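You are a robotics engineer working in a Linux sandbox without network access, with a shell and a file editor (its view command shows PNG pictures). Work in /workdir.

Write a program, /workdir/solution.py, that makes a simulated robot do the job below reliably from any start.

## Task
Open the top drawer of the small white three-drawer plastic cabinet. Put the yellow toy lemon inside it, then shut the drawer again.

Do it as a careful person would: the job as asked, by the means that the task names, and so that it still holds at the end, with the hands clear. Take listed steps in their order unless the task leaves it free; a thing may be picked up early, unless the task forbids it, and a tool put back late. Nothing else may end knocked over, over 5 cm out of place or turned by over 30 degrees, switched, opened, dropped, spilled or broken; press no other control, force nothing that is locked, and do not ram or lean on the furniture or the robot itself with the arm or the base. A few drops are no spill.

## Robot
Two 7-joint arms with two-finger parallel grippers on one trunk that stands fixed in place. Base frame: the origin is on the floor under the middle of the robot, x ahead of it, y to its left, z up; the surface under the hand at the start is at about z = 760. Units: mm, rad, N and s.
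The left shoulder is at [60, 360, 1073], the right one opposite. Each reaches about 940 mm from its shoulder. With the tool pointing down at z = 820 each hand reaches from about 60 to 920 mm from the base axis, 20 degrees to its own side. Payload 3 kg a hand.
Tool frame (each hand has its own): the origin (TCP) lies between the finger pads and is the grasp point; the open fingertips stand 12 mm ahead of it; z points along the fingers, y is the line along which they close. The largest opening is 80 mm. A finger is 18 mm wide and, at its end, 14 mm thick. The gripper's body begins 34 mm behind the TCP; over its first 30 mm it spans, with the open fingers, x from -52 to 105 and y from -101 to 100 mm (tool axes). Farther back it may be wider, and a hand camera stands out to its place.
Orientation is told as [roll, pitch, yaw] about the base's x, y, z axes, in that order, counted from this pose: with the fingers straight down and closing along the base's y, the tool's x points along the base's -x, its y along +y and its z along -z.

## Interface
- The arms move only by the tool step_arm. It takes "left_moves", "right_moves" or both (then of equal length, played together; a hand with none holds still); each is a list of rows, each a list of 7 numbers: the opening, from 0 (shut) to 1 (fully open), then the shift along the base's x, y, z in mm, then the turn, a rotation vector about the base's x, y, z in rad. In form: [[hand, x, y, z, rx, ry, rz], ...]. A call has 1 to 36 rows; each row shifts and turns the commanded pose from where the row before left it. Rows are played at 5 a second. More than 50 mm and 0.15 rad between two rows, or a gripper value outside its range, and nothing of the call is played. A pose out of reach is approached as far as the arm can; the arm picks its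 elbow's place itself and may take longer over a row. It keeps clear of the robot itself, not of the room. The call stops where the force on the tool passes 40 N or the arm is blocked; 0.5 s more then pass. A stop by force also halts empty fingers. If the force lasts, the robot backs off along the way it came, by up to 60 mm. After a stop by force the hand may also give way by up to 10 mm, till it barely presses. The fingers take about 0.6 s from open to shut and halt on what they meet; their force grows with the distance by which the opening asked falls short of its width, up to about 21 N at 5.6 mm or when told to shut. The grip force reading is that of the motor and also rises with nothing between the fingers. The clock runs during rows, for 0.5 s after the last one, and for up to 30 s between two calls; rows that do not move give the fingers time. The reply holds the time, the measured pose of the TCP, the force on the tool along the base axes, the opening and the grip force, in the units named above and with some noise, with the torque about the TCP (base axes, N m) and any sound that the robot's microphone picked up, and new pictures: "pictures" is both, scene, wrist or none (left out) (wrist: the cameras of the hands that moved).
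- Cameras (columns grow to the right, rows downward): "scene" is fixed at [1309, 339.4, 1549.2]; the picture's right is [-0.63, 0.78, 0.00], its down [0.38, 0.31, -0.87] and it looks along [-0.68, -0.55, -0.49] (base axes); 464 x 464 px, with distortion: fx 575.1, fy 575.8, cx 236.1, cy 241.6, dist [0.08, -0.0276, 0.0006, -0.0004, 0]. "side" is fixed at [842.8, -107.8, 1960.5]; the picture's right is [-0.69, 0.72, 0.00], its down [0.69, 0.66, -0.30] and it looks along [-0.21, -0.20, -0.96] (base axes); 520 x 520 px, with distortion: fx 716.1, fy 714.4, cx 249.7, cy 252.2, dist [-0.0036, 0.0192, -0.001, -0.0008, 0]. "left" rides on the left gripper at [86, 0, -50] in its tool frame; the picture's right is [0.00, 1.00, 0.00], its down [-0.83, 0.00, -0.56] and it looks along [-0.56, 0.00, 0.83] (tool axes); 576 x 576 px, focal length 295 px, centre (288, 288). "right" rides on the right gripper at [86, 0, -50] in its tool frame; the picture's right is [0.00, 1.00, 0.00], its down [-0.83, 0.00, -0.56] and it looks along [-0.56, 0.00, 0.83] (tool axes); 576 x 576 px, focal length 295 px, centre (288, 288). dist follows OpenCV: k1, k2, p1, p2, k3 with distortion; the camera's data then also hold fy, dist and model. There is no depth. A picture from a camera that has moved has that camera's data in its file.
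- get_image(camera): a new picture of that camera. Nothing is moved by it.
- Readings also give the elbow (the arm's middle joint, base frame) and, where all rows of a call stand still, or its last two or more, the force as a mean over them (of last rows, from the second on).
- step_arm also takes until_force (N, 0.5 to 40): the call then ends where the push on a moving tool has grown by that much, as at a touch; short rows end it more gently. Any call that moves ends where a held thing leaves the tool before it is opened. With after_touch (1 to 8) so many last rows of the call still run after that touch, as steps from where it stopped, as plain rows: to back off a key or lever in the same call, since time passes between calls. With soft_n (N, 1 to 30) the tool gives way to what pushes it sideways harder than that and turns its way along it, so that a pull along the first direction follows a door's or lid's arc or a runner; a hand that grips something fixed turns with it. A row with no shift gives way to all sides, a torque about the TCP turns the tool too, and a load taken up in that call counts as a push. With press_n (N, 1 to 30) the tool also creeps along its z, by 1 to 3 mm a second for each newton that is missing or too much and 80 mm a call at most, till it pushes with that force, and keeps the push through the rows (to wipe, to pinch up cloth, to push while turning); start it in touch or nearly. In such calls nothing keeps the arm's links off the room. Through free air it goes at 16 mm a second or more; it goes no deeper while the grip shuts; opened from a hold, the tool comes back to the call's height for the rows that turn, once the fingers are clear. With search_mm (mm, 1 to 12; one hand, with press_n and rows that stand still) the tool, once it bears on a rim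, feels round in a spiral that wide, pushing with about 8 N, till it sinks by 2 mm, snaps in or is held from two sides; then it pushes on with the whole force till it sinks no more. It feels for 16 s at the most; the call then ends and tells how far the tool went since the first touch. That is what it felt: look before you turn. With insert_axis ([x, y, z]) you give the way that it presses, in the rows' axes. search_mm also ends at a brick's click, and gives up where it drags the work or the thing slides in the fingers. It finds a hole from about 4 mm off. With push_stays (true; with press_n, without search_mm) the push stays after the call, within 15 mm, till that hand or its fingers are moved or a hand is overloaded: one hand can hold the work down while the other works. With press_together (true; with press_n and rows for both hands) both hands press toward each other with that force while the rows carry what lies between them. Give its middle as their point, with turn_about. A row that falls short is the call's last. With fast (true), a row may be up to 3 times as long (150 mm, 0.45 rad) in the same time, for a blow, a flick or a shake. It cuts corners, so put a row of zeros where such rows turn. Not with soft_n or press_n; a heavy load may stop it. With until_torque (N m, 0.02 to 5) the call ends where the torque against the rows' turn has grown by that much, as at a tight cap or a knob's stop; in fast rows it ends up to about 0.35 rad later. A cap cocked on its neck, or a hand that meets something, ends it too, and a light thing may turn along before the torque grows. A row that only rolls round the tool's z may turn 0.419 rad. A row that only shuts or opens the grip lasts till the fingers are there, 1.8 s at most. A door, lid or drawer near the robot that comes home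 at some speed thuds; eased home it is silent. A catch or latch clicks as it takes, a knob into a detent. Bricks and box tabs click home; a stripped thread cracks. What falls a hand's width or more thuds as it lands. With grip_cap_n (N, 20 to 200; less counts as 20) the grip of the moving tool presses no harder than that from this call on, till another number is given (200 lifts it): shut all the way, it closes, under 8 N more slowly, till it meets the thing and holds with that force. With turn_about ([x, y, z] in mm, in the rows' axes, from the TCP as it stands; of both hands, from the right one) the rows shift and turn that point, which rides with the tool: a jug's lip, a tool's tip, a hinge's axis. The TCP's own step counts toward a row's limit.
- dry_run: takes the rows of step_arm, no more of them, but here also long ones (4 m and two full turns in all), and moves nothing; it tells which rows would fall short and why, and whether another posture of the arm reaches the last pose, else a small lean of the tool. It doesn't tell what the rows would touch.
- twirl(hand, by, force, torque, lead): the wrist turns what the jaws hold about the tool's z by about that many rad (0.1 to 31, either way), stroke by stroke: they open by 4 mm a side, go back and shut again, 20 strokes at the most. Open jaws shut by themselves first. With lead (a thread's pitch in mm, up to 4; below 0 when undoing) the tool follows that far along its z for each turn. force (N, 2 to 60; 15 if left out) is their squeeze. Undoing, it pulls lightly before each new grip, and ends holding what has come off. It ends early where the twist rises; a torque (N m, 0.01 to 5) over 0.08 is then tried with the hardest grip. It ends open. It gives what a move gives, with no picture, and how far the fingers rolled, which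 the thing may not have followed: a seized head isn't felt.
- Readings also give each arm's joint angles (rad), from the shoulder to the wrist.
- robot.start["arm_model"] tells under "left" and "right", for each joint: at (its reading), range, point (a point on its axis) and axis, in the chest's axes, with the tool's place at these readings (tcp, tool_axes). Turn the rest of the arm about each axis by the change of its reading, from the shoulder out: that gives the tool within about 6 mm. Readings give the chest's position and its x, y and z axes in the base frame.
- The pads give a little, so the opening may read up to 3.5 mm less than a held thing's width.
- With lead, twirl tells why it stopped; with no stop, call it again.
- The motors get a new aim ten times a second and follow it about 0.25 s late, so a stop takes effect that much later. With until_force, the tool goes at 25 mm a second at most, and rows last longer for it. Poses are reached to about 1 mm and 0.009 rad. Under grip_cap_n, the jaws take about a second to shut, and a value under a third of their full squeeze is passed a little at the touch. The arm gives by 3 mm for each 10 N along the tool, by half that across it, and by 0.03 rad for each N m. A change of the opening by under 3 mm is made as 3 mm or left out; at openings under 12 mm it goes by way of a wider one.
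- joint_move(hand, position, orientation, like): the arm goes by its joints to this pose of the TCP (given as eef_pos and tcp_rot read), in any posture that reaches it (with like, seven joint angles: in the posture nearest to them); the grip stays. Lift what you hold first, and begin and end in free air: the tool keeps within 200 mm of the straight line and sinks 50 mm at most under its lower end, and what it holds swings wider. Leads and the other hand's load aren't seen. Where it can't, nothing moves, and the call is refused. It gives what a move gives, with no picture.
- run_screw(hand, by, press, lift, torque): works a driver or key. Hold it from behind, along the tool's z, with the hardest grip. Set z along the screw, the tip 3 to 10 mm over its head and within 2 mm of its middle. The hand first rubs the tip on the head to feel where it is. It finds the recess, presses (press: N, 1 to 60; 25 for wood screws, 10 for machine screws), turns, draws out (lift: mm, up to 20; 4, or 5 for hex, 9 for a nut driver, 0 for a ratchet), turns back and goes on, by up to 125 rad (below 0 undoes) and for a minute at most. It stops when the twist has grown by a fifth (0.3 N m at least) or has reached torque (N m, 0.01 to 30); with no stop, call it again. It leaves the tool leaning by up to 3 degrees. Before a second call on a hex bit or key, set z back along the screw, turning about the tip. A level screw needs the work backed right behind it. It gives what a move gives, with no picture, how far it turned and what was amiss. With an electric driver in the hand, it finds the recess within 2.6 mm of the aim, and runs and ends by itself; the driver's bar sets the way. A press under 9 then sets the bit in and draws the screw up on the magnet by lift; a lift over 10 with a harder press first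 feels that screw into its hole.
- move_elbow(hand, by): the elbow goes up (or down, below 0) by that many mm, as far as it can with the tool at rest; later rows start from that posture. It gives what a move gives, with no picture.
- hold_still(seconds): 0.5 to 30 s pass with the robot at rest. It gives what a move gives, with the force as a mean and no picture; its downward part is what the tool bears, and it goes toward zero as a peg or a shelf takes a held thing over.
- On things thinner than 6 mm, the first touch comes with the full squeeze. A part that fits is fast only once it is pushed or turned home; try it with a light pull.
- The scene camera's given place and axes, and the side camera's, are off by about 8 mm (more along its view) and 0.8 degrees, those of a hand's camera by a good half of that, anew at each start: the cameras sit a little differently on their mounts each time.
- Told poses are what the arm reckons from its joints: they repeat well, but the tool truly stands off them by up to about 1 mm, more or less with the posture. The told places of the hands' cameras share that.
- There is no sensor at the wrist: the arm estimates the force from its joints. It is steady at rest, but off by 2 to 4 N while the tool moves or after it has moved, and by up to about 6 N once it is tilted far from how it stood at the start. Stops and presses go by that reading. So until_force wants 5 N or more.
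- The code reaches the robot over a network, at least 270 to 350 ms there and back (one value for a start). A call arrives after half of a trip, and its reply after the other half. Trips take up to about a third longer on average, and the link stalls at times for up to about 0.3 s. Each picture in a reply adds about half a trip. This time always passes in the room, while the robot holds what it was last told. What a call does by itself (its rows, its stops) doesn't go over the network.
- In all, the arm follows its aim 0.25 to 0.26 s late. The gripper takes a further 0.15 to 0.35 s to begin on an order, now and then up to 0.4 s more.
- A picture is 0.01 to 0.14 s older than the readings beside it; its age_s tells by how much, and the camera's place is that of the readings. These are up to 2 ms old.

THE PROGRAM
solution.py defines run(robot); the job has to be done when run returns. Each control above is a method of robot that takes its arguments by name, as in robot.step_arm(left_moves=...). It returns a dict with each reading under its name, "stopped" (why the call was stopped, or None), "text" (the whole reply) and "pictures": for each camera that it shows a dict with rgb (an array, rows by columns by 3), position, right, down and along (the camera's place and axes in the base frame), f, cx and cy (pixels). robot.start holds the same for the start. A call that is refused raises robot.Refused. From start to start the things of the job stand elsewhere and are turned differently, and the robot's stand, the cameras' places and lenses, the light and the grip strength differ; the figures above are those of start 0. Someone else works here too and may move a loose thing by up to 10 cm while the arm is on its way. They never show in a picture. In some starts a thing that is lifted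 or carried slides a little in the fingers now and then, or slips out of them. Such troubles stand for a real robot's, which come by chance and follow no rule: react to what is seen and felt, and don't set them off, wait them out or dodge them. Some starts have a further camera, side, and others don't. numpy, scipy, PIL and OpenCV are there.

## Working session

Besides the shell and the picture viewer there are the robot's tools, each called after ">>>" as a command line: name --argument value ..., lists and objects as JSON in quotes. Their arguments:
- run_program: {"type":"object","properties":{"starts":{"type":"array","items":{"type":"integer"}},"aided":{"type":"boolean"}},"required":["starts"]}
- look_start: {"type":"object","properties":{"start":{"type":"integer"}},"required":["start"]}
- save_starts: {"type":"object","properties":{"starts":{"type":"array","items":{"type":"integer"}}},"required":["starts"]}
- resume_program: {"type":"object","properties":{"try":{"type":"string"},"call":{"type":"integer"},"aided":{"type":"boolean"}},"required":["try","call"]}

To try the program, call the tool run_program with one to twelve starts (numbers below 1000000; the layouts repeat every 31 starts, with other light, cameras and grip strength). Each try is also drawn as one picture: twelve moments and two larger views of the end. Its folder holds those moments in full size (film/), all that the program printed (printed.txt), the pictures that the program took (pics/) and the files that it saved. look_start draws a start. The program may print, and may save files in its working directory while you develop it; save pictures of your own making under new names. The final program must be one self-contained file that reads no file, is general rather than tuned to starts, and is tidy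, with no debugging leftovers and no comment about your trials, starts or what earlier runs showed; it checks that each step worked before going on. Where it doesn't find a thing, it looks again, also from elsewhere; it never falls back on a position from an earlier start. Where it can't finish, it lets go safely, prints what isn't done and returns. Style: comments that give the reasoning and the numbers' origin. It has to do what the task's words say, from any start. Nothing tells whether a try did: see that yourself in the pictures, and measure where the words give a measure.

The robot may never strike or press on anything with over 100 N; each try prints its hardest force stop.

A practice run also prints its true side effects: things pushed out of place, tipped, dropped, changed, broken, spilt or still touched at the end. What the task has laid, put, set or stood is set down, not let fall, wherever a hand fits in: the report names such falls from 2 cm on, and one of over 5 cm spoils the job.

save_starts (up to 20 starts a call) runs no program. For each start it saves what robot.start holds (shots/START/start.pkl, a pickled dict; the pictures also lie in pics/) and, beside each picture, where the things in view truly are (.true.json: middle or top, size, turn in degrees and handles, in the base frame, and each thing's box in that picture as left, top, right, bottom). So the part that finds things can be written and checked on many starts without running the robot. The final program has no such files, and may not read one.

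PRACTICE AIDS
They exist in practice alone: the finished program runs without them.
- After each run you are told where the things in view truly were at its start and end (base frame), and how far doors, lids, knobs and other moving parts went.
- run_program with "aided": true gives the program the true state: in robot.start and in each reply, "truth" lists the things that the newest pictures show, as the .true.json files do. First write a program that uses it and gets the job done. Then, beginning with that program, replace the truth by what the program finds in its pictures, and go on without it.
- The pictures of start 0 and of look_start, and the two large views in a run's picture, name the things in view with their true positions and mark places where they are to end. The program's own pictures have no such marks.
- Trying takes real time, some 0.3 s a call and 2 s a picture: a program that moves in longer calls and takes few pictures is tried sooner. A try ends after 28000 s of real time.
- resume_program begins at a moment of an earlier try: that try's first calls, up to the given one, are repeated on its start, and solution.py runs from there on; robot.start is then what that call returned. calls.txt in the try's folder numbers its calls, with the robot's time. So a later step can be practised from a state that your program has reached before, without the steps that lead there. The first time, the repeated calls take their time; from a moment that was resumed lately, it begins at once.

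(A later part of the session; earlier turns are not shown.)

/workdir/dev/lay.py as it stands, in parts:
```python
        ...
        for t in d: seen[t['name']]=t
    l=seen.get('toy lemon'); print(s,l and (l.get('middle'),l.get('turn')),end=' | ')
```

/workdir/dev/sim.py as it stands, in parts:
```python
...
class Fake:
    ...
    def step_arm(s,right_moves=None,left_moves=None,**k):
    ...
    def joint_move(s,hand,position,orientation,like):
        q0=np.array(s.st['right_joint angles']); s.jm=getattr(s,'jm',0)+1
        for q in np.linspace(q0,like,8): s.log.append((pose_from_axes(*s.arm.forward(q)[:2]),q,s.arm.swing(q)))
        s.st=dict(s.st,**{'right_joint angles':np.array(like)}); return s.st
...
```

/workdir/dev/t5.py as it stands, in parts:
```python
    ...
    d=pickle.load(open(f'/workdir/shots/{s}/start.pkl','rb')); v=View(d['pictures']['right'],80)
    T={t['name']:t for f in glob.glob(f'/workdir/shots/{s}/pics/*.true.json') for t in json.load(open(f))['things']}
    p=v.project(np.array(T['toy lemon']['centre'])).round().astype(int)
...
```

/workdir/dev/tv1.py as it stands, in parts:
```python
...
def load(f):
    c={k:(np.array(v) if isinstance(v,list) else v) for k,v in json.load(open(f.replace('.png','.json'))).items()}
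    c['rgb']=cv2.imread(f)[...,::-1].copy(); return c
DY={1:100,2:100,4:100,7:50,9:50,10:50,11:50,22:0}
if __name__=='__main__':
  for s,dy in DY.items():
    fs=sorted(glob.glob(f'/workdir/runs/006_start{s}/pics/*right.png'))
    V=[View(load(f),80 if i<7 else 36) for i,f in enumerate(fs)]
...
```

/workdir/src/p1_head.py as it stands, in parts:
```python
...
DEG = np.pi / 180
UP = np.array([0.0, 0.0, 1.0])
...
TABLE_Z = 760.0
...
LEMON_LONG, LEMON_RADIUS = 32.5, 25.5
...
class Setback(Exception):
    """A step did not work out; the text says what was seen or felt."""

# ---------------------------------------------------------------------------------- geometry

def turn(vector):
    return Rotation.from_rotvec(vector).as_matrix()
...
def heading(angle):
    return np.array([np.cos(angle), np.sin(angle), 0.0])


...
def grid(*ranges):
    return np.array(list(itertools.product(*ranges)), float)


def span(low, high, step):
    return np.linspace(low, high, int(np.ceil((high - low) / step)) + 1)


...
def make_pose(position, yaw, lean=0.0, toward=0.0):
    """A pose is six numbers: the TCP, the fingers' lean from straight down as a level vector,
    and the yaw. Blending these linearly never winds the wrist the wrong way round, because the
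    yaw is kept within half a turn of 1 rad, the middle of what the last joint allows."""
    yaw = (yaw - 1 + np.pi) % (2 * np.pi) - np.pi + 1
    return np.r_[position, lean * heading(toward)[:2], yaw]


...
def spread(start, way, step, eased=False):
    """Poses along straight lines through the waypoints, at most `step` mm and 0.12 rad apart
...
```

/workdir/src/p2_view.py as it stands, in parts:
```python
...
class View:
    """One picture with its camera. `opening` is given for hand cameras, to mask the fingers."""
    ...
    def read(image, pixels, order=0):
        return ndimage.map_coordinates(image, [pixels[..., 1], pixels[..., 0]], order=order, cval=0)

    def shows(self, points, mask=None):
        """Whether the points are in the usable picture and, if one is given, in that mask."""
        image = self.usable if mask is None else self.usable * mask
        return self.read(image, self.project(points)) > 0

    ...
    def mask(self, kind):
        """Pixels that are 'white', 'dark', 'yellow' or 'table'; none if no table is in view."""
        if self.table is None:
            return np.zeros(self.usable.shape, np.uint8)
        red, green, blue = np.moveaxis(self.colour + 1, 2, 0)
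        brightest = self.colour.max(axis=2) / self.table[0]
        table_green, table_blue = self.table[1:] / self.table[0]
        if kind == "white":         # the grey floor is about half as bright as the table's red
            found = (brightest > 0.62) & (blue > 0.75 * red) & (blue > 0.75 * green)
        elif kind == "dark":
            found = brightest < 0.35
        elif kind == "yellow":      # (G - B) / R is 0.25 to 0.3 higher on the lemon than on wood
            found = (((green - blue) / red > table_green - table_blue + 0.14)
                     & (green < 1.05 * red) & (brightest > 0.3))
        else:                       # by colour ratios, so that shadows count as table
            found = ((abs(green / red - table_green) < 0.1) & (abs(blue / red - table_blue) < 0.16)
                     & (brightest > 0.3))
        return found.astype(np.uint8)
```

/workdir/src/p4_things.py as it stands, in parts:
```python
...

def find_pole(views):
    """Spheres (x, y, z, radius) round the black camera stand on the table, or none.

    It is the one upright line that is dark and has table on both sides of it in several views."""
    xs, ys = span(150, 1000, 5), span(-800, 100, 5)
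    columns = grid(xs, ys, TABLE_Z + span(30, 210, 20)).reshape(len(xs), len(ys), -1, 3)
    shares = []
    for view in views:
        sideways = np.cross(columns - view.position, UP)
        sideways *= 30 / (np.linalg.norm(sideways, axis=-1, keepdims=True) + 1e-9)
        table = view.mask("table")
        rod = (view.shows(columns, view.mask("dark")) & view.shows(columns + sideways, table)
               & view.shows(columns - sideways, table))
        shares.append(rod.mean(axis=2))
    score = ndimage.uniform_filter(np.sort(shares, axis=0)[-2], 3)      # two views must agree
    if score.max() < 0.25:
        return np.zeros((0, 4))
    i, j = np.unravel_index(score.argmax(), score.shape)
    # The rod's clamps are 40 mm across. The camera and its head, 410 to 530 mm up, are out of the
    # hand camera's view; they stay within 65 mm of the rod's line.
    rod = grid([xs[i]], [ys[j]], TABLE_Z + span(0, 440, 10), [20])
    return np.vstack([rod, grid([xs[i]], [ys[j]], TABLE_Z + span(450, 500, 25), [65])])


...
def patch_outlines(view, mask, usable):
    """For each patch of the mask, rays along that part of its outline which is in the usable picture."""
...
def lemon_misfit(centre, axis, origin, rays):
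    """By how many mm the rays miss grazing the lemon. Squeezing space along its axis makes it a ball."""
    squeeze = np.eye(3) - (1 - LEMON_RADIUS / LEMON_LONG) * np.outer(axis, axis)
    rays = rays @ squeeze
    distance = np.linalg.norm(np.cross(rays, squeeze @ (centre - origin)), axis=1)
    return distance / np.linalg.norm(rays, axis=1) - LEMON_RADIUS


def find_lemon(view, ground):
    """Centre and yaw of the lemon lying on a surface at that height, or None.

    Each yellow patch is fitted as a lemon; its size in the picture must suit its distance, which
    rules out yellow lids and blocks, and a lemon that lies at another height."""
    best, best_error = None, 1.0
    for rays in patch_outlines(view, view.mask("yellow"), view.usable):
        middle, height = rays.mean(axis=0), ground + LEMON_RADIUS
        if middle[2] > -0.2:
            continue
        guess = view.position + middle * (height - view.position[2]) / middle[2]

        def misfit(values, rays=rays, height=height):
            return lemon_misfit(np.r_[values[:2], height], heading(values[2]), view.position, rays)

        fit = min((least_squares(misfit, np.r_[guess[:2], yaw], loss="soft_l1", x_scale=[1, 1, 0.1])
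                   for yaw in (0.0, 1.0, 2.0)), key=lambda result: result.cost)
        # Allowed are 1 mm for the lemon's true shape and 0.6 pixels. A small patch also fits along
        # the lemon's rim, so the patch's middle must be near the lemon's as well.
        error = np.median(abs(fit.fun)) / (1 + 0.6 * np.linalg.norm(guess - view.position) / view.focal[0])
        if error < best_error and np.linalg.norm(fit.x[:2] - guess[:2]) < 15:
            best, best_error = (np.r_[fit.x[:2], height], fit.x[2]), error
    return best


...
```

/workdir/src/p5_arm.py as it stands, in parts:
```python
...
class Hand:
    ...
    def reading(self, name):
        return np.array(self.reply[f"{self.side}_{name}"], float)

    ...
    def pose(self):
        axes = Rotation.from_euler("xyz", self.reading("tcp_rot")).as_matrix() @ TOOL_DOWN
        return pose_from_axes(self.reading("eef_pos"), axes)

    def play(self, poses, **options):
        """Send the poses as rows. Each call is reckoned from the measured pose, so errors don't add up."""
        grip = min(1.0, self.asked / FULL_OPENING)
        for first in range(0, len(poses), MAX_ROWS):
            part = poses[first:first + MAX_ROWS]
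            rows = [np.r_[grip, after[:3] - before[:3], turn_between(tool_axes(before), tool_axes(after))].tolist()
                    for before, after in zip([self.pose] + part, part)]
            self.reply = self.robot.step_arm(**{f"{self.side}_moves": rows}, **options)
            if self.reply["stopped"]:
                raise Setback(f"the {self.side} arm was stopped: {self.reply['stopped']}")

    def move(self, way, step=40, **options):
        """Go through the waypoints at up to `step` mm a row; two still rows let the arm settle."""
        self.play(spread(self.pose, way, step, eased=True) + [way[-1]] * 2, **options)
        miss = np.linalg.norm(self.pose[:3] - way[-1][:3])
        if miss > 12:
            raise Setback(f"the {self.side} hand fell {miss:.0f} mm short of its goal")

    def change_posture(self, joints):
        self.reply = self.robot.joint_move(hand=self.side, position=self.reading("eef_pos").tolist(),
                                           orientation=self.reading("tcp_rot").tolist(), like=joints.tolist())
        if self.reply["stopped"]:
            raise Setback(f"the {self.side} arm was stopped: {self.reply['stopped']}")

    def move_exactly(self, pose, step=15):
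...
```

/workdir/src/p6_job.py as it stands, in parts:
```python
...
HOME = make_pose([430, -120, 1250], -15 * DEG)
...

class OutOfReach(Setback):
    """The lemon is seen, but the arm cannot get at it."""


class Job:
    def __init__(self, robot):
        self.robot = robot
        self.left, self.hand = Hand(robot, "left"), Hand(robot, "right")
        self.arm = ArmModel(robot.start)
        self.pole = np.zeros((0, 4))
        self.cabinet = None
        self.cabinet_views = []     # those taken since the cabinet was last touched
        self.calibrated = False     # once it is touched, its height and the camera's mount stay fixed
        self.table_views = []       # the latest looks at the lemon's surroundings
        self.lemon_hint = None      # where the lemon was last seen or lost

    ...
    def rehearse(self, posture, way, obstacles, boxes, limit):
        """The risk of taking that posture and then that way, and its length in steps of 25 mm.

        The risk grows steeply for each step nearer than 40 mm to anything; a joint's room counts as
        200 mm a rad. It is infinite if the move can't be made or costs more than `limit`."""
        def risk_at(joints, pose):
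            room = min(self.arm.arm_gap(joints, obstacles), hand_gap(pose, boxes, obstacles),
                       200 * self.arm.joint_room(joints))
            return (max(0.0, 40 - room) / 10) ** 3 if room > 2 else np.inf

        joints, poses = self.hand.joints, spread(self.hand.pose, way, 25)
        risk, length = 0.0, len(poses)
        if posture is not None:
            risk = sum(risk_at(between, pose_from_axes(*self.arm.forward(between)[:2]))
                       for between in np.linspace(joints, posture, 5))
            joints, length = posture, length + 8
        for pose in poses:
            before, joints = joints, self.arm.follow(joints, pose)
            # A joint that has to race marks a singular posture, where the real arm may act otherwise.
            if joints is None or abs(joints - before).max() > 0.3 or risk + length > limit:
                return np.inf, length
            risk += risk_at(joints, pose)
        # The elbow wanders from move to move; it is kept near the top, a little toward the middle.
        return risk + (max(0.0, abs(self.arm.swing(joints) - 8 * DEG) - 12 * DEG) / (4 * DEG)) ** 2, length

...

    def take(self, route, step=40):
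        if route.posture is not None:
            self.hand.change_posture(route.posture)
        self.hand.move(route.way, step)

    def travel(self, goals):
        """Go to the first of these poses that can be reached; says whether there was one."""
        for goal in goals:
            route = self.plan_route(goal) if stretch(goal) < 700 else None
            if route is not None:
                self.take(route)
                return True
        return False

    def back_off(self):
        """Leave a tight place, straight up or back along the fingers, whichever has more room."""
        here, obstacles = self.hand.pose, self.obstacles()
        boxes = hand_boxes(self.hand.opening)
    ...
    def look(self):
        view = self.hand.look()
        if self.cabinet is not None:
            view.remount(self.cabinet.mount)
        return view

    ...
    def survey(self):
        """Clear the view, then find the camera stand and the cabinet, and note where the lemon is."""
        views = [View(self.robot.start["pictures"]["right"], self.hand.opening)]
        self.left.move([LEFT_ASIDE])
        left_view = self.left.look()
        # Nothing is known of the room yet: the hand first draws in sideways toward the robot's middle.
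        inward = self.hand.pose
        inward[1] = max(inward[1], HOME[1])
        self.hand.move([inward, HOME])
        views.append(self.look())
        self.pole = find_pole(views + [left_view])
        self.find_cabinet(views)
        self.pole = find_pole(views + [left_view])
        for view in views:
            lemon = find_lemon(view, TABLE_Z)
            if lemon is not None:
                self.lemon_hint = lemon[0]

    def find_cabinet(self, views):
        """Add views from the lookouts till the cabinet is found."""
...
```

View /workdir/v/a.png

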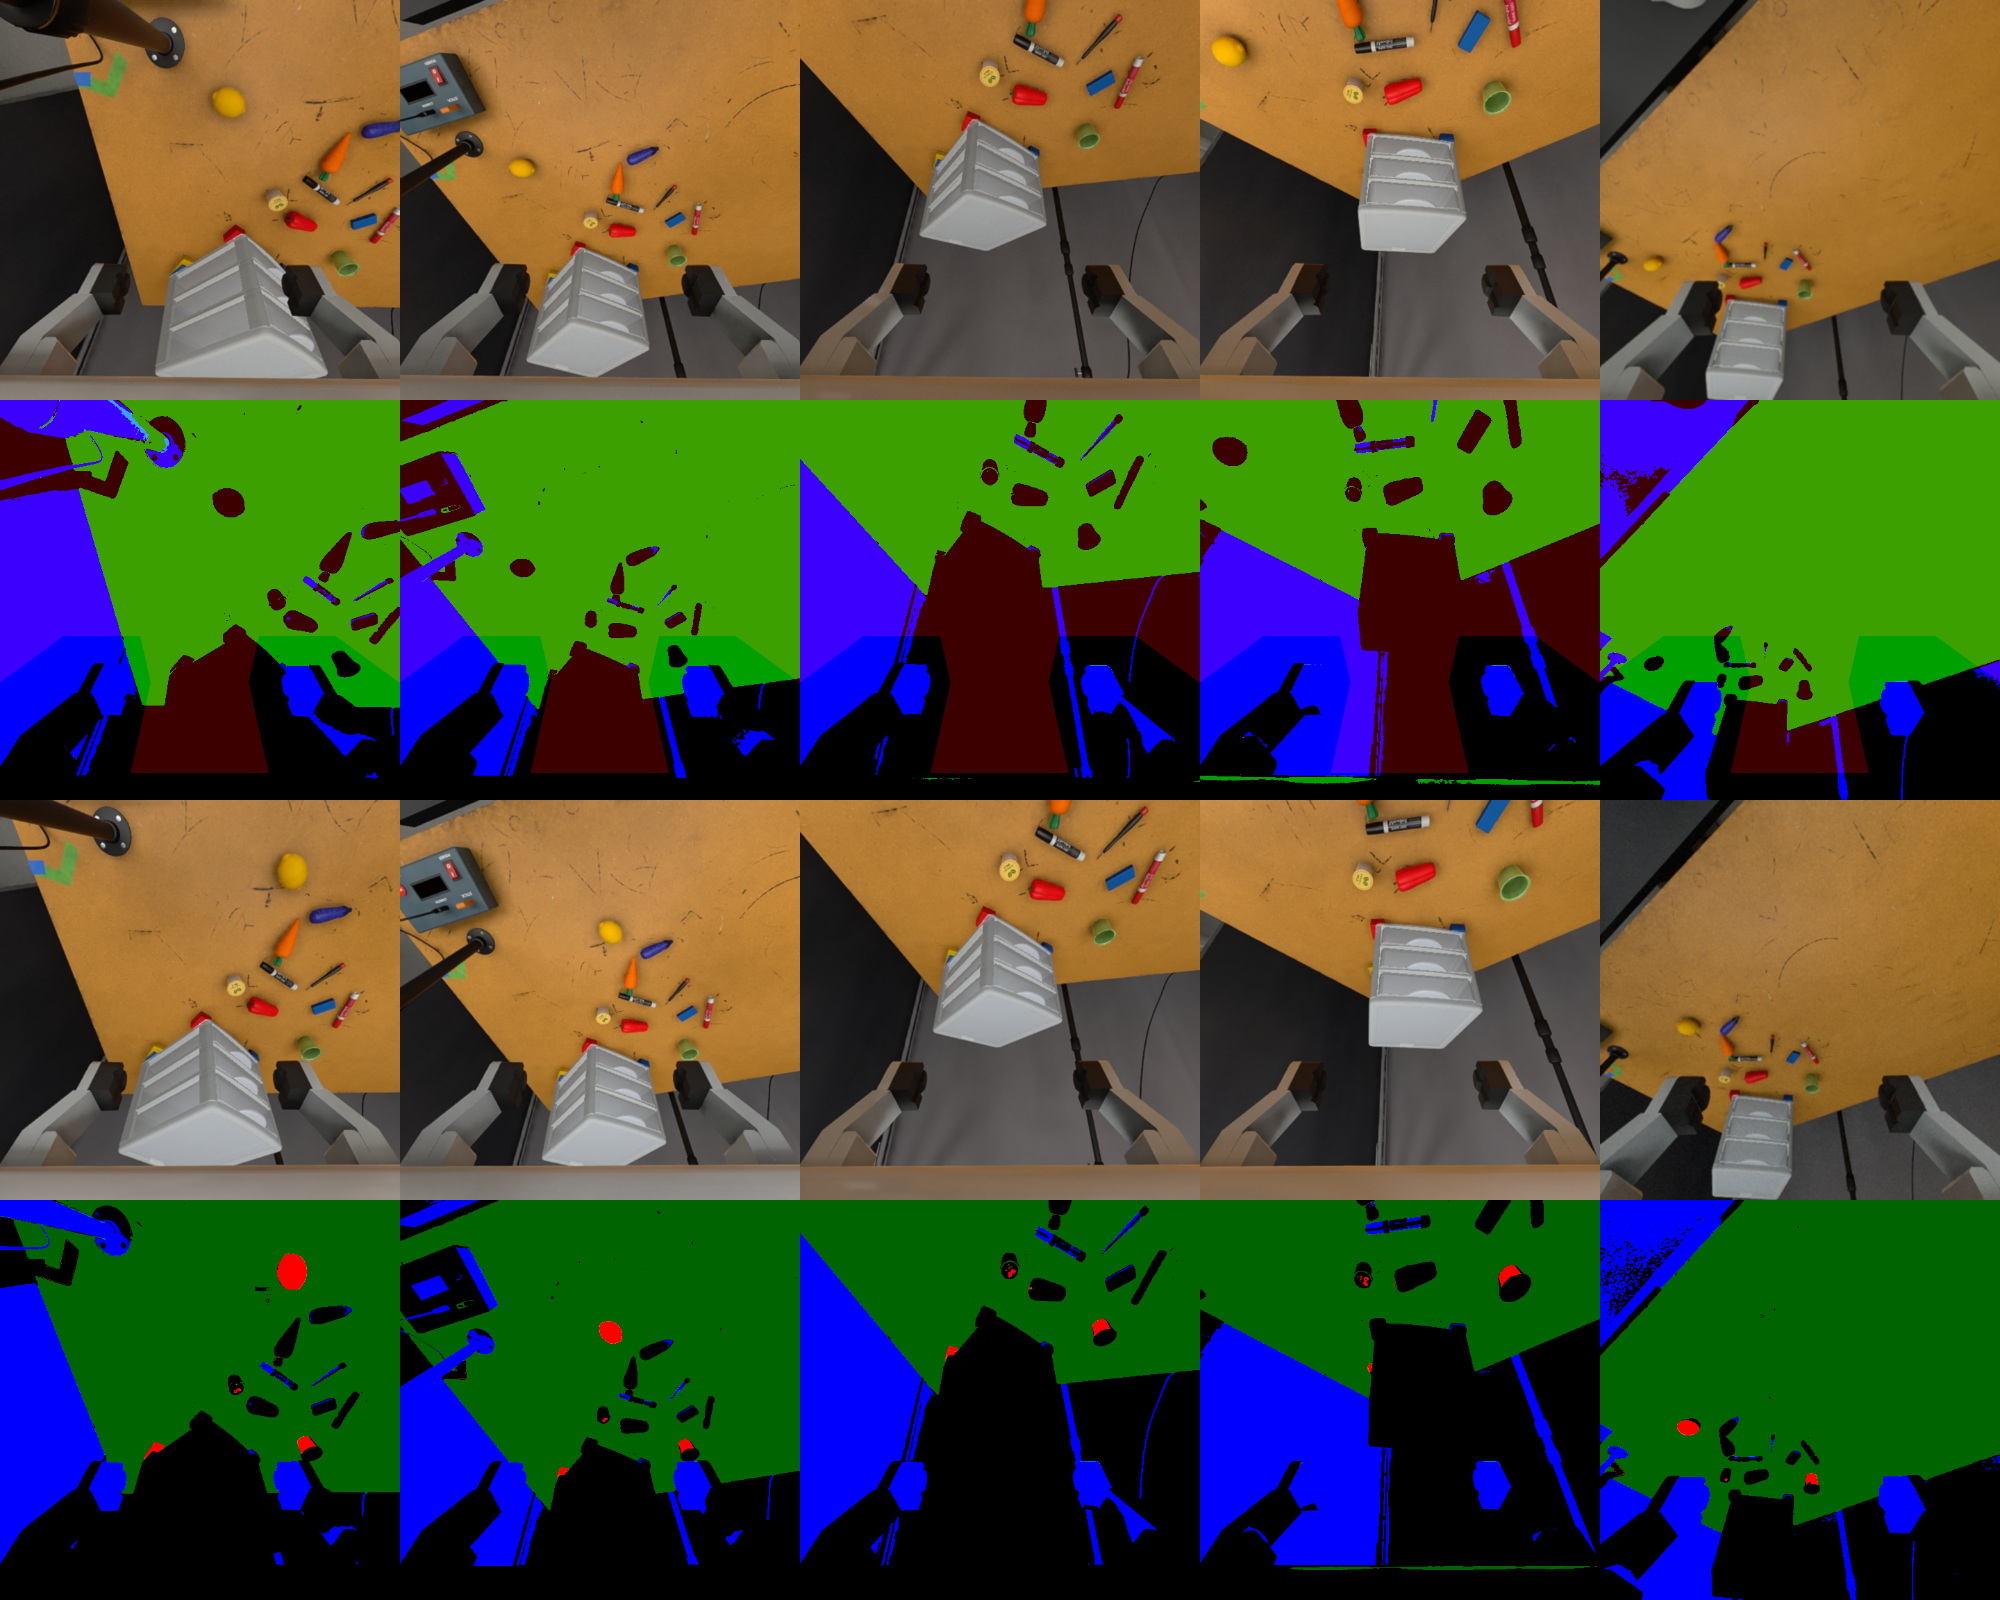

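```bash
cd /workdir && head -c 700 shots/3/pics/000_right.true.json; echo; cat > dev/t14.py <<'E'
from tv1 import *
from multiprocessing import Pool
def truths(s):
    seen={}
    for f in glob.glob(f'/workdir/shots/{s}/pics/*.true.json'):
        d=json.load(open(f)); d=d if isinstance(d,list) else d.get('things',d)
        for t in d: seen[t['name']]=t
    return seen
def patches(view,ground):
    out=[]
    mask=cv2.morphologyEx(view.mask('yellow'),cv2.MORPH_OPEN,np.ones((3,3),np.uint8))
    n,lab=cv2.connectedComponents(mask)
    for i in range(1,n):
        m=(lab==i).astype(np.uint8)
        for rays in patch_outlines(view,m,view.usable):
            middle,height=rays.mean(0),ground+LEMON_RADIUS
            if middle[2]>-0.2: continue
            guess=view.position+middle*(height-view.position[2])/middle[2]
            mf=lambda v:lemon_misfit(np.r_[v[:2],height],heading(v[2]),view.position,rays)
            fit=min((least_squares(mf,np.r_[guess[:2],y],loss='soft_l1',x_scale=[1,1,.1]) for y in (0,1,2.)),key=lambda r:r.cost)
            tol=1+0.6*np.linalg.norm(guess-view.position)/view.focal[0]
            col=np.median(view.colour[m>0],axis=0); T=view.table
            out.append([*fit.x[:2],np.median(abs(fit.fun))/tol,np.percentile(abs(fit.fun),80)/tol,np.linalg.norm(fit.x[:2]-guess[:2]),col[1]/col[0]/(T[1]/T[0]),col[2]/col[0],T[2]/T[0],T[0],col[0]/T[0],m.sum()])
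    return out
def one(a):
    f,true=a; cam=f.split('_')[-1][:-4]
    v=View(load(f),72 if cam in('left','right') else None)
    if v.table is None: return []
    return [(f,np.hypot(*(np.array(p[:2])-true)),p) for p in patches(v,TABLE_Z)]
LEM={}
for s in range(31):
    t=truths(s).get('toy lemon'); LEM[s]=np.array([v for k,v in t.items() if 'middle' in k][0][:2],float)
if __name__=='__main__':
    jobs=[(f,LEM[s%31]) for s in range(40) for f in glob.glob(f'/workdir/shots/{s}/pics/*.png') if 'mark' not in f]
    for r in glob.glob('/workdir/runs/01[012]_*'):
        s=int(r.split('start')[1]); fs=sorted(glob.glob(r+'/pics/*right.png'))
        jobs+=[(f,LEM[s%31]) for f in fs[1:14]]
    with Pool(2) as p: R=sum(p.map(one,jobs),[])
    pickle.dump(R,open('/workdir/dev/patches.pkl','wb')); print(len(R)); print({k:tuple(v.astype(int).tolist()) for k,v in LEM.items()})
E
cd dev && time python3 t14.py
```

```text
{"time_s": 0.0, "things": [{"name": "top plastic drawer", "centre": [1052.0, -334.0, 976.0], "handles": [[939.0, -207.0, 1023.0]], "moves": "slides", "axis": [-0.67, 0.74, 0.0], "now": 0.0, "shut_open": [0.0, 210.0], "box": [202, 457, 406, 570]}, {"name": "toy lemon", "centre": [510.0, -194.0, 785.0], "size": [70.0, 51.0, 51.0], "yaw": -42.0, "tilt": 0, "foot_top_z": [760.0, 811.0], "box": [382, 186, 426, 228]}, {"name": "camera pan head", "centre": [423.0, -502.0, 1215.0], "handles": [[392.0, -523.0, 1217.0]], "moves": "turns", "axis": [0.0, 0.0, 1.0], "pivot": [430.0, -497.0, 1198.0], "now": -0.0, "shut_open": [0.0, 35.0]}, {"name": "side depth camera", "centre": [441.0, -487.0, 1262.0], "Traceback (most recent call last):
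  File "/workdir/dev/t14.py", line 32, in <module>
    t=truths(s).get('toy lemon'); LEM[s]=np.array([v for k,v in t.items() if 'middle' in k][0][:2],float)
                                                  ~~~~~~~~~~~~~~~~~~~~~~~~~~~~~~~~~~~~~~~~~^^^
IndexError: list index out of range

real	0m0.452s
user	0m0.568s
sys	0m0.055s
```

```bash
cd /workdir/dev && sed -i "s/if 'middle' in k/if 'centre' in k/" t14.py && time python3 t14.py && cat > t15.py <<'E'
import pickle,numpy as np
np.set_printoptions(precision=2,suppress=True,linewidth=200)
R=pickle.load(open('patches.pkl','rb'))
d=np.array([r[1] for r in R]); P=np.array([r[2] for r in R])
cur=(P[:,2]<1)&(P[:,4]<15)
names='med p80 off G/R_rel B/R tableB/R tableR R/tableR area'.split()
for tag,m in (('lemon ok',(d<30)&cur),('lemon rej',(d<30)&~cur),('false ok',(d>=30)&cur),('false rej',(d>=30)&~cur)):
    print(tag,m.sum())
    for i,n in enumerate(names): print('   ',n,np.percentile(P[m,2+i],[0,2,10,50,90,98,100]))
for r,k in zip(R,(d>=30)&cur):
    if k: print(r[0][9:],'%.0f'%r[1],np.array(r[2]))
E
python3 t15.py
```

```text
578
{0: (572, -366), 1: (499, -247), 2: (494, -105), 3: (510, -194), 4: (519, -340), 5: (522, -378), 6: (511, -291), 7: (618, -388), 8: (494, -52), 9: (646, -318), 10: (611, -378), 11: (512, -363), 12: (542, -268), 13: (598, -359), 14: (599, -317), 15: (645, -262), 16: (613, -368), 17: (641, -205), 18: (502, -196), 19: (518, -255), 20: (521, -288), 21: (497, -169), 22: (506, -397), 23: (639, -343), 24: (589, -276), 25: (526, -242), 26: (493, -248), 27: (557, -217), 28: (496, -104), 29: (504, -388), 30: (541, -385)}
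lemon ok 223
    med [0.13 0.14 0.18 0.26 0.56 0.87 0.96]
    p80 [0.25 0.29 0.35 0.49 0.87 1.14 4.81]
    off [ 0.06  0.12  0.23  0.63  1.51 11.59 14.73]
    G/R_rel [1.01 1.02 1.03 1.05 1.07 1.23 1.35]
    B/R [0.   0.   0.   0.01 0.03 0.12 0.16]
    tableB/R [0.26 0.27 0.28 0.32 0.39 0.42 0.44]
    tableR [118.3  140.98 158.34 179.5  214.09 243.4  254.47]
    R/tableR [0.86 0.96 1.04 1.17 1.23 1.27 1.29]
    area [  244.     278.32   493.4   1021.    4783.6  11278.44 12385.  ]
lemon rej 15
    med [0.09 0.1  0.12 0.2  1.29 1.54 1.62]
    p80 [0.17 0.18 0.21 0.36 2.19 3.21 3.41]
    off [ 0.28  0.38  0.68 20.98 28.77 33.13 34.12]
    G/R_rel [0.94 0.94 0.96 1.03 1.07 1.09 1.1 ]
    B/R [0.   0.   0.   0.   0.02 0.06 0.07]
    tableB/R [0.26 0.26 0.27 0.31 0.36 0.42 0.45]
    tableR [148.38 150.13 155.4  178.23 220.14 231.61 232.14]
    R/tableR [0.86 0.87 0.9  1.04 1.18 1.21 1.23]
    area [  157.     167.36   350.8   1033.   12269.4  13954.92 14203.  ]
false ok 36
    med [0.3  0.32 0.48 0.74 0.93 0.97 0.97]
    p80 [0.6  0.62 0.79 1.86 4.42 4.67 4.75]
    off [ 0.32  0.34  1.22  5.63 13.05 14.36 14.64]
    G/R_rel [1.01 1.02 1.03 1.38 1.41 1.42 1.42]
    B/R [0.01 0.01 0.02 0.32 0.37 0.4  0.43]
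    tableB/R [0.26 0.27 0.27 0.3  0.36 0.41 0.41]
    tableR [118.3  134.08 152.13 175.44 196.55 201.03 204.12]
    R/tableR [0.5  0.51 0.51 0.59 1.04 1.1  1.13]
    area [204.  210.3 229.  364.5 787.  811.6 820. ]
false rej 304
    med [0.14 0.31 0.75 1.17 1.85 2.26 2.71]
    p80 [0.37 0.65 1.95 4.2  5.39 5.84 6.24]
    off [ 2.11  7.18 11.45 23.28 30.27 33.15 54.74]
    G/R_rel [0.79 1.01 1.02 1.15 1.4  1.42 1.47]
    B/R [0.02 0.03 0.05 0.21 0.39 0.44 0.52]
    tableB/R [0.25 0.26 0.27 0.3  0.36 0.39 0.42]
    tableR [118.3  139.47 158.11 177.28 240.09 254.02 254.47]
    R/tableR [0.45 0.51 0.57 0.76 0.96 1.02 1.08]
    area [  76.     85.12  121.3   235.    553.5   820.62 1806.  ]
shots/5/pics/000_left.png 593 [969.72  10.76   0.83   4.57  11.23   1.35   0.34   0.31 176.48   0.59 352.  ]
shots/10/pics/000_left.png 526 [961.96  14.04   0.65   3.42   9.5    1.37   0.35   0.31 140.84   0.61 232.  ]
shots/12/pics/000_left.png 542 [972.11  62.03   0.93   3.28   7.49   1.41   0.38   0.31 160.7    0.62 269.  ]
shots/15/pics/000_left.png 457 [972.61  56.45   0.89   3.97   8.18   1.39   0.35   0.28 161.17   0.62 303.  ]
shots/16/pics/000_left.png 534 [986.91  12.72   0.88   4.29  11.81   1.41   0.32   0.26 161.41   0.6  268.  ]
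shots/17/pics/000_left.png 441 [988.54  66.02   0.64   4.55  13.1    1.35   0.3    0.3  118.3    0.58 220.  ]
shots/18/pics/000_left.png 504 [965.12   3.41   0.52   4.14  14.64   1.42   0.43   0.32 183.16   0.62 323.  ]
shots/20/pics/000_scene.png 41 [ 485.74 -266.85    0.54    0.86    0.32    1.03    0.02    0.4   168.96    1.09  692.  ]
shots/22/pics/000_scene.png 33 [ 535.15 -381.66    0.34    0.68    2.17    1.01    0.01    0.4   204.12    1.03  602.  ]
shots/22/pics/000_left.png 586 [970.03 -39.58   0.6    2.2    4.66   1.37   0.34   0.31 157.79   0.58 312.  ]
shots/23/pics/000_left.png 497 [982.23  16.76   0.93   4.26  13.09   1.37   0.37   0.32 186.02   0.61 213.  ]
shots/26/pics/000_scene.png 34 [ 487.41 -214.18    0.49    0.71    0.35    1.03    0.01    0.41  153.2     1.06  793.  ]
shots/27/pics/000_left.png 494 [961.29  67.27   0.77   3.18   8.67   1.37   0.33   0.29 151.06   0.61 235.  ]
shots/28/pics/000_scene.png 34 [476.47 -76.66   0.3    0.63   1.42   1.03   0.01   0.33 162.78   1.13 570.  ]
shots/28/pics/000_left.png 510 [976.29  68.01   0.47   2.79   7.09   1.34   0.29   0.29 141.15   0.58 279.  ]
shots/30/pics/000_right.png 497 [1015.06 -535.7     0.97    4.63   14.25    1.02    0.07    0.32  198.66    0.77  226.  ]
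shots/31/pics/000_scene.png 31 [ 603.09 -368.65    0.33    0.6     1.01    1.03    0.03    0.38  193.52    1.09  721.  ]
shots/33/pics/000_left.png 500 [965.53  61.55   0.91   4.75  13.02   1.33   0.33   0.33 179.32   0.59 283.  ]
shots/36/pics/000_left.png 606 [975.2   24.14   0.93   3.93  11.24   1.39   0.39   0.32 180.5    0.61 204.  ]
runs/012_start63/pics/007_right.png 560 [965.79  63.16   0.75   3.92  12.05   1.38   0.37   0.3  178.42   0.59 356.  ]
runs/012_start63/pics/050_right.png 570 [979.63  58.7    0.84   1.49   2.57   1.37   0.32   0.3  180.51   0.51 348.  ]
runs/011_start8/pics/040_right.png 493 [982.79  10.69   0.61   1.54   2.69   1.41   0.34   0.27 199.7    0.57 420.  ]
runs/011_start8/pics/043_right.png 495 [985.87   7.44   0.61   1.71   5.54   1.4    0.32   0.27 182.83   0.55 741.  ]
runs/012_start69/pics/044_right.png 510 [960.26 -10.36   0.54   1.51  11.65   1.38   0.29   0.3  166.96   0.5  820.  ]
runs/012_start73/pics/043_right.png 595 [972.12  14.93   0.65   1.65   5.08   1.4    0.38   0.32 198.12   0.51 685.  ]
runs/012_start68/pics/045_right.png 519 [966.62 -43.2    0.73   1.92   4.05   1.37   0.31   0.29 162.82   0.52 370.  ]
runs/012_start67/pics/043_right.png 605 [981.62  15.02   0.67   1.63   5.67   1.4    0.3    0.27 171.09   0.54 793.  ]
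runs/012_start67/pics/051_right.png 605 [981.34  15.66   0.82   1.56   5.22   1.39   0.29   0.28 174.21   0.53 770.  ]
runs/012_start67/pics/059_right.png 605 [981.43  15.85   0.83   1.56   5.32   1.41   0.3    0.27 161.85   0.54 781.  ]
runs/012_start67/pics/067_right.png 605 [981.42  15.78   0.67   1.43   5.6    1.39   0.3    0.28 178.68   0.54 756.  ]
runs/012_start74/pics/044_right.png 537 [970.16  56.81   0.66   1.63   1.97   1.38   0.28   0.28 173.88   0.51 361.  ]
runs/012_start72/pics/043_right.png 524 [970.41   2.89   0.74   1.81   0.92   1.41   0.35   0.29 194.99   0.54 808.  ]
runs/012_start64/pics/007_right.png 504 [971.26  56.11   0.97   3.65   9.21   1.38   0.33   0.29 177.39   0.6  368.  ]
runs/011_start9/pics/007_right.png 463 [972.44  10.05   0.92   4.29  12.71   1.38   0.34   0.28 183.42   0.62 313.  ]
runs/011_start9/pics/045_right.png 455 [966.86   4.12   0.76   1.38   2.38   1.4    0.3    0.27 177.16   0.52 687.  ]
runs/011_start9/pics/048_right.png 457 [971.55   2.35   0.83   1.76   5.18   1.36   0.27   0.27 174.4    0.51 406.  ]
real	0m11.812s
user	0m21.802s
sys	0m1.164s
```

```bash
cd /workdir && python3 - <<'E'
p='src/p2_view.py'; s=open(p).read()
s=s.replace('''        elif kind == "yellow":      # (G - B) / R is 0.25 to 0.3 higher on the lemon than on wood
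            found = (((green - blue) / red > table_green - table_blue + 0.14)
                     & (green < 1.05 * red) & (brightest > 0.3))
''','''        elif kind == "yellow":
            # (G - B) / R is 0.25 to 0.3 higher on the lemon than on wood. So it is on green things
            # that the table shines on, but unlike those the lemon has less blue than the wood.
            found = (((green - blue) / red > table_green - table_blue + 0.14)
                     & (blue / red < table_blue - 0.05) & (green < 1.05 * red) & (brightest > 0.3))
''')
s=s.replace("found = brightest < 0.35","found = brightest < 0.42")
open(p,'w').write(s)
p='src/p4_things.py'; s=open(p).read()
old=s[s.index("def find_pole"):s.index("    # The rod's clamps")]
new='''def find_pole(views):
    """Spheres (x, y, z, radius) round the black camera stand on the table, or none.

    It is the one spot with a round foot, 75 mm across, on bare table and a dark upright line over it."""
    xs, ys = span(150, 1000, 5), span(-800, 100, 5)
    feet = grid(xs, ys, [TABLE_Z])[:, None]
    circle = np.array([heading(angle) for angle in np.arange(12) * 30 * DEG])
    rod = feet + np.outer(span(20, 260, 20), UP)
    total, count = 0.0, 0
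    for view in views:
        table, seen = view.mask("table"), view.shows(feet + 52 * circle).all(axis=1)
        dark = view.shows(rod, view.mask("dark")).sum(axis=1) / np.maximum(view.shows(rod).sum(axis=1), 6)
        total += (seen * dark * view.shows(feet + 52 * circle, table).mean(axis=1)
                  * view.shows(feet + 27 * circle, 1 - table).mean(axis=1))
        count += seen
    score = ndimage.uniform_filter((total / np.maximum(count, 1)).reshape(len(xs), len(ys)), 3)
    if score.max() < 0.3:
        return np.zeros((0, 4))
    i, j = np.unravel_index(score.argmax(), score.shape)
    global DBG; DBG=score
'''
s=s.replace(old,new)
s=s.replace('''        # Allowed are 1 mm for the lemon's true shape and 0.6 pixels. A small patch also fits along
        # the lemon's rim, so the patch's middle must be near the lemon's as well.
        error = np.median(abs(fit.fun)) / (1 + 0.6 * np.linalg.norm(guess - view.position) / view.focal[0])
''','''        # Allowed are 1 mm for the lemon's true shape and 0.6 pixels; errors are capped, so that a
        # third of its outline may be hidden. A small patch also fits along the lemon's rim, so
        # the patch's middle must be near the lemon's as well.
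        allowed = 1 + 0.6 * np.linalg.norm(guess - view.position) / view.focal[0]
        error = np.minimum(abs(fit.fun) / allowed, 2.5).mean()
''')
s=s.replace("best, best_error = None, 1.0","best, best_error = None, 1.05")
open(p,'w').write(s)
E
cat > dev/t16.py <<'E'
from tv1 import *
import tv1
from multiprocessing import Pool
DYS={**{k:50 for k in range(31)},**{k:100 for k in (1,2,4,12,15,17,21,27,28)},**{k:0 for k in (0,6,22,24,30)}}
def ev(V,s):
    t=time.time(); tv1.DBG=None; p=find_pole(V); T=np.array([430,-548+DYS[s%31]])
    if not len(p): return 'none'
    sc=tv1.DBG; xs,ys=span(150,1000,5),span(-800,100,5)
    far=np.hypot(xs[:,None]-T[0],ys[None]-T[1])>40
    return '%s %.2f/%.2f'%((p[0,:2]-T).astype(int),sc.max(),sc[far].max())
def one(r):
    s=int(r.split('start')[1]); R=sorted(glob.glob(r+'/pics/*right.png'))
    V=[View(load(f),80) for f in R[:4]]
    return f'{r[14:]} start:{ev(V[:1],s)} home:{ev(V[1:2],s)} both:{ev(V[:2],s)} all:{ev(V,s)} far:{ev(V[2:],s)}'
if __name__=='__main__':
    with Pool(2) as p:
        for t in p.map(one,sorted(glob.glob('/workdir/runs/01*'))): print(t)
E
cd dev && time python3 t16.py
```

```text
010_start18 start:[-10   3] 0.86/0.48 home:[-10   3] 0.90/0.57 both:[-10   3] 0.88/0.48 all:[-10   3] 0.88/0.48 far:[ 290 -187] 0.34/0.34
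010_start29 start:[0 3] 0.91/0.65 home:[5 3] 0.90/0.58 both:[0 3] 0.89/0.60 all:[0 3] 0.89/0.60 far:[ 325 -197] 0.33/0.33
010_start4 start:[ 0 -2] 0.88/0.52 home:[-5 -7] 0.90/0.66 both:[ 0 -2] 0.88/0.46 all:[ 0 -2] 0.88/0.46 far:[ 270 -202] 0.34/0.34
011_start18 start:[-10   3] 0.86/0.48 home:[-10   3] 0.89/0.56 both:[-10   3] 0.88/0.47 all:[-10   3] 0.88/0.47 far:[ 280 -187] 0.34/0.34
011_start8 start:[-5 -7] 0.91/0.73 home:[  0 -12] 0.93/0.44 both:[  0 -12] 0.91/0.54 all:[  0 -12] 0.91/0.54 far:[ 265 -212] 0.33/0.33
011_start9 start:[ 0 -2] 0.84/0.54 home:[-5 -2] 0.93/0.55 both:[-5 -2] 0.86/0.39 all:[-5 -2] 0.86/0.39 far:[ 220 -202] 0.33/0.33
012_start63 start:[-5 -2] 0.87/0.57 home:[-10  -7] 0.93/0.62 both:[-5 -7] 0.88/0.42 all:[-5 -7] 0.88/0.42 far:[ 195 -202] 0.32/0.32
012_start64 start:[20 13] 0.35/0.34 home:[ 5 -2] 0.90/0.67 both:[ 5 -2] 0.90/0.34 all:[ 5 -2] 0.90/0.33 far:[ 480 -202] 0.33/0.33
012_start65 start:[0 8] 0.87/0.55 home:[5 8] 0.92/0.64 both:[5 8] 0.87/0.43 all:[5 8] 0.87/0.43 far:[ 255 -197] 0.34/0.34
012_start67 start:[10  8] 0.68/0.33 home:[5 8] 0.88/0.59 both:[5 8] 0.83/0.34 all:[5 8] 0.83/0.34 far:[ 215 -197] 0.34/0.34
012_start68 start:[ 0 -2] 0.91/0.43 home:[ 0 -2] 0.88/0.34 both:[ 0 -2] 0.90/0.39 all:[ 0 -2] 0.90/0.39 far:[ 350 -202] 0.35/0.35
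012_start69 start:[ 5 -7] 0.82/0.55 home:[ 0 -7] 0.91/0.57 both:[ 0 -7] 0.85/0.43 all:[ 0 -7] 0.85/0.43 far:[ 270 -202] 0.34/0.34
012_start72 start:[5 3] 0.86/0.46 home:[5 3] 0.94/0.59 both:[5 3] 0.90/0.45 all:[5 3] 0.90/0.45 far:[ 380 -202] 0.32/0.32
012_start73 start:[ 395 -197] 0.34/0.34 home:[ 5 -2] 0.91/0.57 both:[ 5 -2] 0.91/0.34 all:[ 5 -2] 0.91/0.35 far:[ 205 -207] 0.35/0.35
012_start74 start:[ 150 -202] 0.34/0.34 home:[ 0 -2] 0.92/0.65 both:[ 0 -2] 0.92/0.41 all:[ 0 -2] 0.92/0.41 far:[ 205 -207] 0.33/0.33
012_start75 start:[-5  3] 0.88/0.50 home:[-5  3] 0.93/0.59 both:[-5  3] 0.91/0.48 all:[-5  3] 0.91/0.48 far:[ 460 -192] 0.33/0.33
real	0m15.149s
user	0m26.657s
sys	0m2.373s
```

```bash
cd /workdir && python3 - <<'E'
p='src/p4_things.py'; s=open(p).read()
s=s.replace("    global DBG; DBG=score\n","").replace("    if score.max() < 0.3:\n","    if score.max() < 0.55:      # the stand scores over 0.8, the table's edge 0.35\n")
open(p,'w').write(s)
p='src/p1_head.py'; s=open(p).read()
s=s.replace('''

# ---------------------------------------------------------------------------------- geometry''','''

class Stopped(Setback):
    """The robot ended a move by itself: it met something, or lost what it held."""


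class OutOfReach(Setback):
    """The lemon is seen, but the arm cannot get at it."""


# ---------------------------------------------------------------------------------- geometry''')
open(p,'w').write(s)
p='src/p5_arm.py'; s=open(p).read()
s=s.replace('''            self.reply = self.robot.step_arm(**{f"{self.side}_moves": rows}, **options)
            if self.reply["stopped"]:
                raise Setback(f"the {self.side} arm was stopped: {self.reply['stopped']}")
''','''            self.note(self.robot.step_arm(**{f"{self.side}_moves": rows}, **options))
''')
s=s.replace('''        self.reply = self.robot.joint_move(hand=self.side, position=self.reading("eef_pos").tolist(),
                                           orientation=self.reading("tcp_rot").tolist(), like=joints.tolist())
        if self.reply["stopped"]:
            raise Setback(f"the {self.side} arm was stopped: {self.reply['stopped']}")
''','''        self.note(self.robot.joint_move(hand=self.side, position=self.reading("eef_pos").tolist(),
                                        orientation=self.reading("tcp_rot").tolist(), like=joints.tolist()))
''')
s=s.replace('''    def play(self, poses, **options):''','''    def note(self, reply):
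        self.reply = reply
        if reply["stopped"]:
            raise Stopped(reply["stopped"])

    def play(self, poses, **options):''')
open(p,'w').write(s)
p='src/p6_job.py'; s=open(p).read()
s=s.replace('''class OutOfReach(Setback):
    """The lemon is seen, but the arm cannot get at it."""


''','')
s=s.replace('''        self.cabinet = None
''','''        self.bumps = np.zeros((0, 3))   # where the TCP was when the arm met something unforeseen
        self.cabinet = None
''')
s=s.replace('''        risk, length = 0.0, len(poses)
''','''        risk, length = 0.0, len(poses)
        if cdist(self.bumps, np.array(poses)[:, :3]).min(initial=np.inf) < 40:
            return np.inf, length
''')
old=s[s.index("    def take("):s.index("    def travel(")]
new='''    def take(self, route, step=40):
        """Follow a route. If the arm meets something, it goes back 100 mm and shuns that place."""
        hand, loaded = self.hand, self.holds_lemon
        if route.posture is not None:
            hand.change_posture(route.posture)
        poses = [hand.pose] + spread(hand.pose, route.way, 10)
        try:
            hand.move(route.way, step)
        except Stopped:
            if loaded == self.holds_lemon:
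                reached = int(np.argmin([np.linalg.norm(pose - hand.pose) for pose in poses]))
                if reached > 5:
                    self.bumps = np.vstack([self.bumps, hand.pose[:3]])
                hand.play(poses[reached::-1][:11] + [poses[max(0, reached - 10)]] * 2)
            raise

'''
s=s.replace(old,new)
old=s[s.index("        self.pole = find_pole(views + [left_view])\n        self.find_cabinet"):s.index("        for view in views:\n            lemon = find_lemon(view, TABLE_Z)")]
new='''        self.pole = find_pole(views + [left_view])
        if not len(self.pole):
            self.hand.move([make_pose(HOME[:3], -50 * DEG)])
            self.pole = find_pole([self.look()])
        self.find_cabinet(views)
        # The camera's mount is known now, which makes the stand's place some 5 mm better.
        self.pole = max(find_pole(views), self.pole, key=len)
'''
s=s.replace(old,new)
open(p,'w').write(s)
E
cat dev/sim.py dev/sim2.py
```

```text
"""kinematic stand-in for planner tests"""
import sys,json,glob,pickle,time
import numpy as np,cv2
np.set_printoptions(precision=2,suppress=True,linewidth=200)
exec(''.join(open(f).read() for f in sorted(glob.glob('/workdir/src/p[1-6]*.py'))))
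def truth(s):
    T={}
    for f in glob.glob(f'/workdir/shots/{s}/pics/*.true.json'):
        for t in json.load(open(f))['things']: T[t['name']]=t
    return T
class Fake:
    class Refused(Exception): pass
    def __init__(s,n):
        s.start=pickle.load(open(f'/workdir/shots/{n}/start.pkl','rb')); s.arm=ArmModel(s.start); s.st=dict(s.start); s.log=[]; s.hold=0; s.rows=0
    def step_arm(s,right_moves=None,left_moves=None,**k):
        if right_moves is None: return s.st
        p=np.array(s.st['right_eef_pos']); R=Rotation.from_euler('xyz',s.st['right_tcp_rot']).as_matrix()@TOOL_DOWN; q=np.array(s.st['right_joint angles'])
        assert len(right_moves)<=36
        for r in right_moves:
            assert np.linalg.norm(r[1:4])<50 and np.linalg.norm(r[4:])<0.15,r
            p=p+r[1:4]; R=turn(r[4:])@R; pose=pose_from_axes(p,R); q=s.arm.follow(q,pose); m=s.arm.swing(q); s.log.append((pose,q,m)); s.rows+=1
        s.st=dict(s.st,**{'right_eef_pos':p,'right_tcp_rot':Rotation.from_matrix(R@TOOL_DOWN).as_euler('xyz'),'right_joint angles':q,'right_opening':max(r[0]*80,s.hold)})
        return s.st
    def joint_move(s,hand,position,orientation,like):
        q0=np.array(s.st['right_joint angles']); s.jm=getattr(s,'jm',0)+1
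        for q in np.linspace(q0,like,8): s.log.append((pose_from_axes(*s.arm.forward(q)[:2]),q,s.arm.swing(q)))
        s.st=dict(s.st,**{'right_joint angles':np.array(like)}); return s.st
def setup(n):
    T=truth(n); dy=T['top plastic drawer']['centre'][1]+384
    r=Fake(n); j=Job(r); j.dy=dy
    j.pole=np.vstack([grid([430],[-548+dy],760+span(0,440,10),[20]),grid([430],[-548+dy],760+span(450,500,25),[65])])
    j.cabinet=Cabinet(np.r_[1054,-386+dy,1050,132*DEG,np.zeros(7)])
    return r,j,T
def report(r,j,tag):
    O=j.obstacles(); B=hand_boxes(j.hand.opening)
    if not r.log: return
    print('  %-8s rows %3d arm %.0f hand %.0f joint %.2f swing %.0f..%.0f jm %d'%(tag,len(r.log),min(j.arm.arm_gap(q,O) for p,q,m in r.log),min(hand_gap(p,B,O) for p,q,m in r.log),min(j.arm.joint_room(q) for p,q,m in r.log),min(m for p,q,m in r.log)/DEG,max(m for p,q,m in r.log)/DEG,getattr(r,'jm',0)),j.hand.joints); r.log.clear()
if __name__=='__main__':
    for n in range(40):
        r,j,T=setup(n); O=j.obstacles(); g0=j.arm.arm_gap(j.hand.joints,O),hand_gap(j.hand.pose,hand_boxes(80),O)
        p=j.hand.pose; print(n,j.dy,p[:3],'%.0f %.0f'%g0,end=''); p[1]=HOME[1]; j.hand.move([p,HOME]); report(r,j,'home')
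import sim; from sim import *
def stub(r,j,T,lem):
    G=vars(sim)
    j.look=lambda: None
    G['find_clutter']=lambda v,c,reach: np.zeros((0,3))
    G['held_lemon']=lambda v,p:np.array([0,0,3.])
    G['find_lemon']=lambda v,g:(np.r_[lem[:2],785.5],lem[2])
    j.cabinet.fit=lambda *a,**k:None; j.cabinet.find_slide=lambda v:None; j.cabinet.agreement=lambda *a:1
    j.lemon_hint=np.r_[lem[:2],785.5]
def prep(n,lem,verbose=True):
    r,j,T=setup(n); stub(r,j,T,lem); rep=(lambda t:report(r,j,t)) if verbose else (lambda t:r.log.clear())
    p=j.hand.pose; p[1]=HOME[1]; j.hand.move([p,HOME]); r.log.clear()
    for p in LOOKOUTS[:2]: assert j.travel([p])
    rep('look'); j.inspect(); rep('inspect'); r.hold=6.6
    j.pinch_and_slide(PULL); rep('open'); j.inspect(); rep('inspect'); r.hold=49
    return r,j,rep
if __name__=='__main__':
  for n in (0,29,4):
    l=truth(n)['toy lemon']; lem=np.r_[l['centre'][:2],l['yaw']*DEG]; t=time.time()
    print(n,lem); r,j,rep=prep(n,lem)
    j.pick_lemon(); rep('pick'); print('   ',j.hand.pose,time.time()-t)
    s,gap,way=j.plan_placing(np.array([0,0,3.])); print('   ',j.cabinet.to_local(s[0]),np.array(s[1:])/DEG,gap,len(way.way),time.time()-t)
    j.place_lemon(); rep('place'); j.inspect(); rep('inspect'); r.hold=6.6; j.pinch_and_slide(0); rep('shut'); j.inspect(); rep('inspect'); j.travel([HOME]); rep('home'); print(r.rows/5,time.time()-t)
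```

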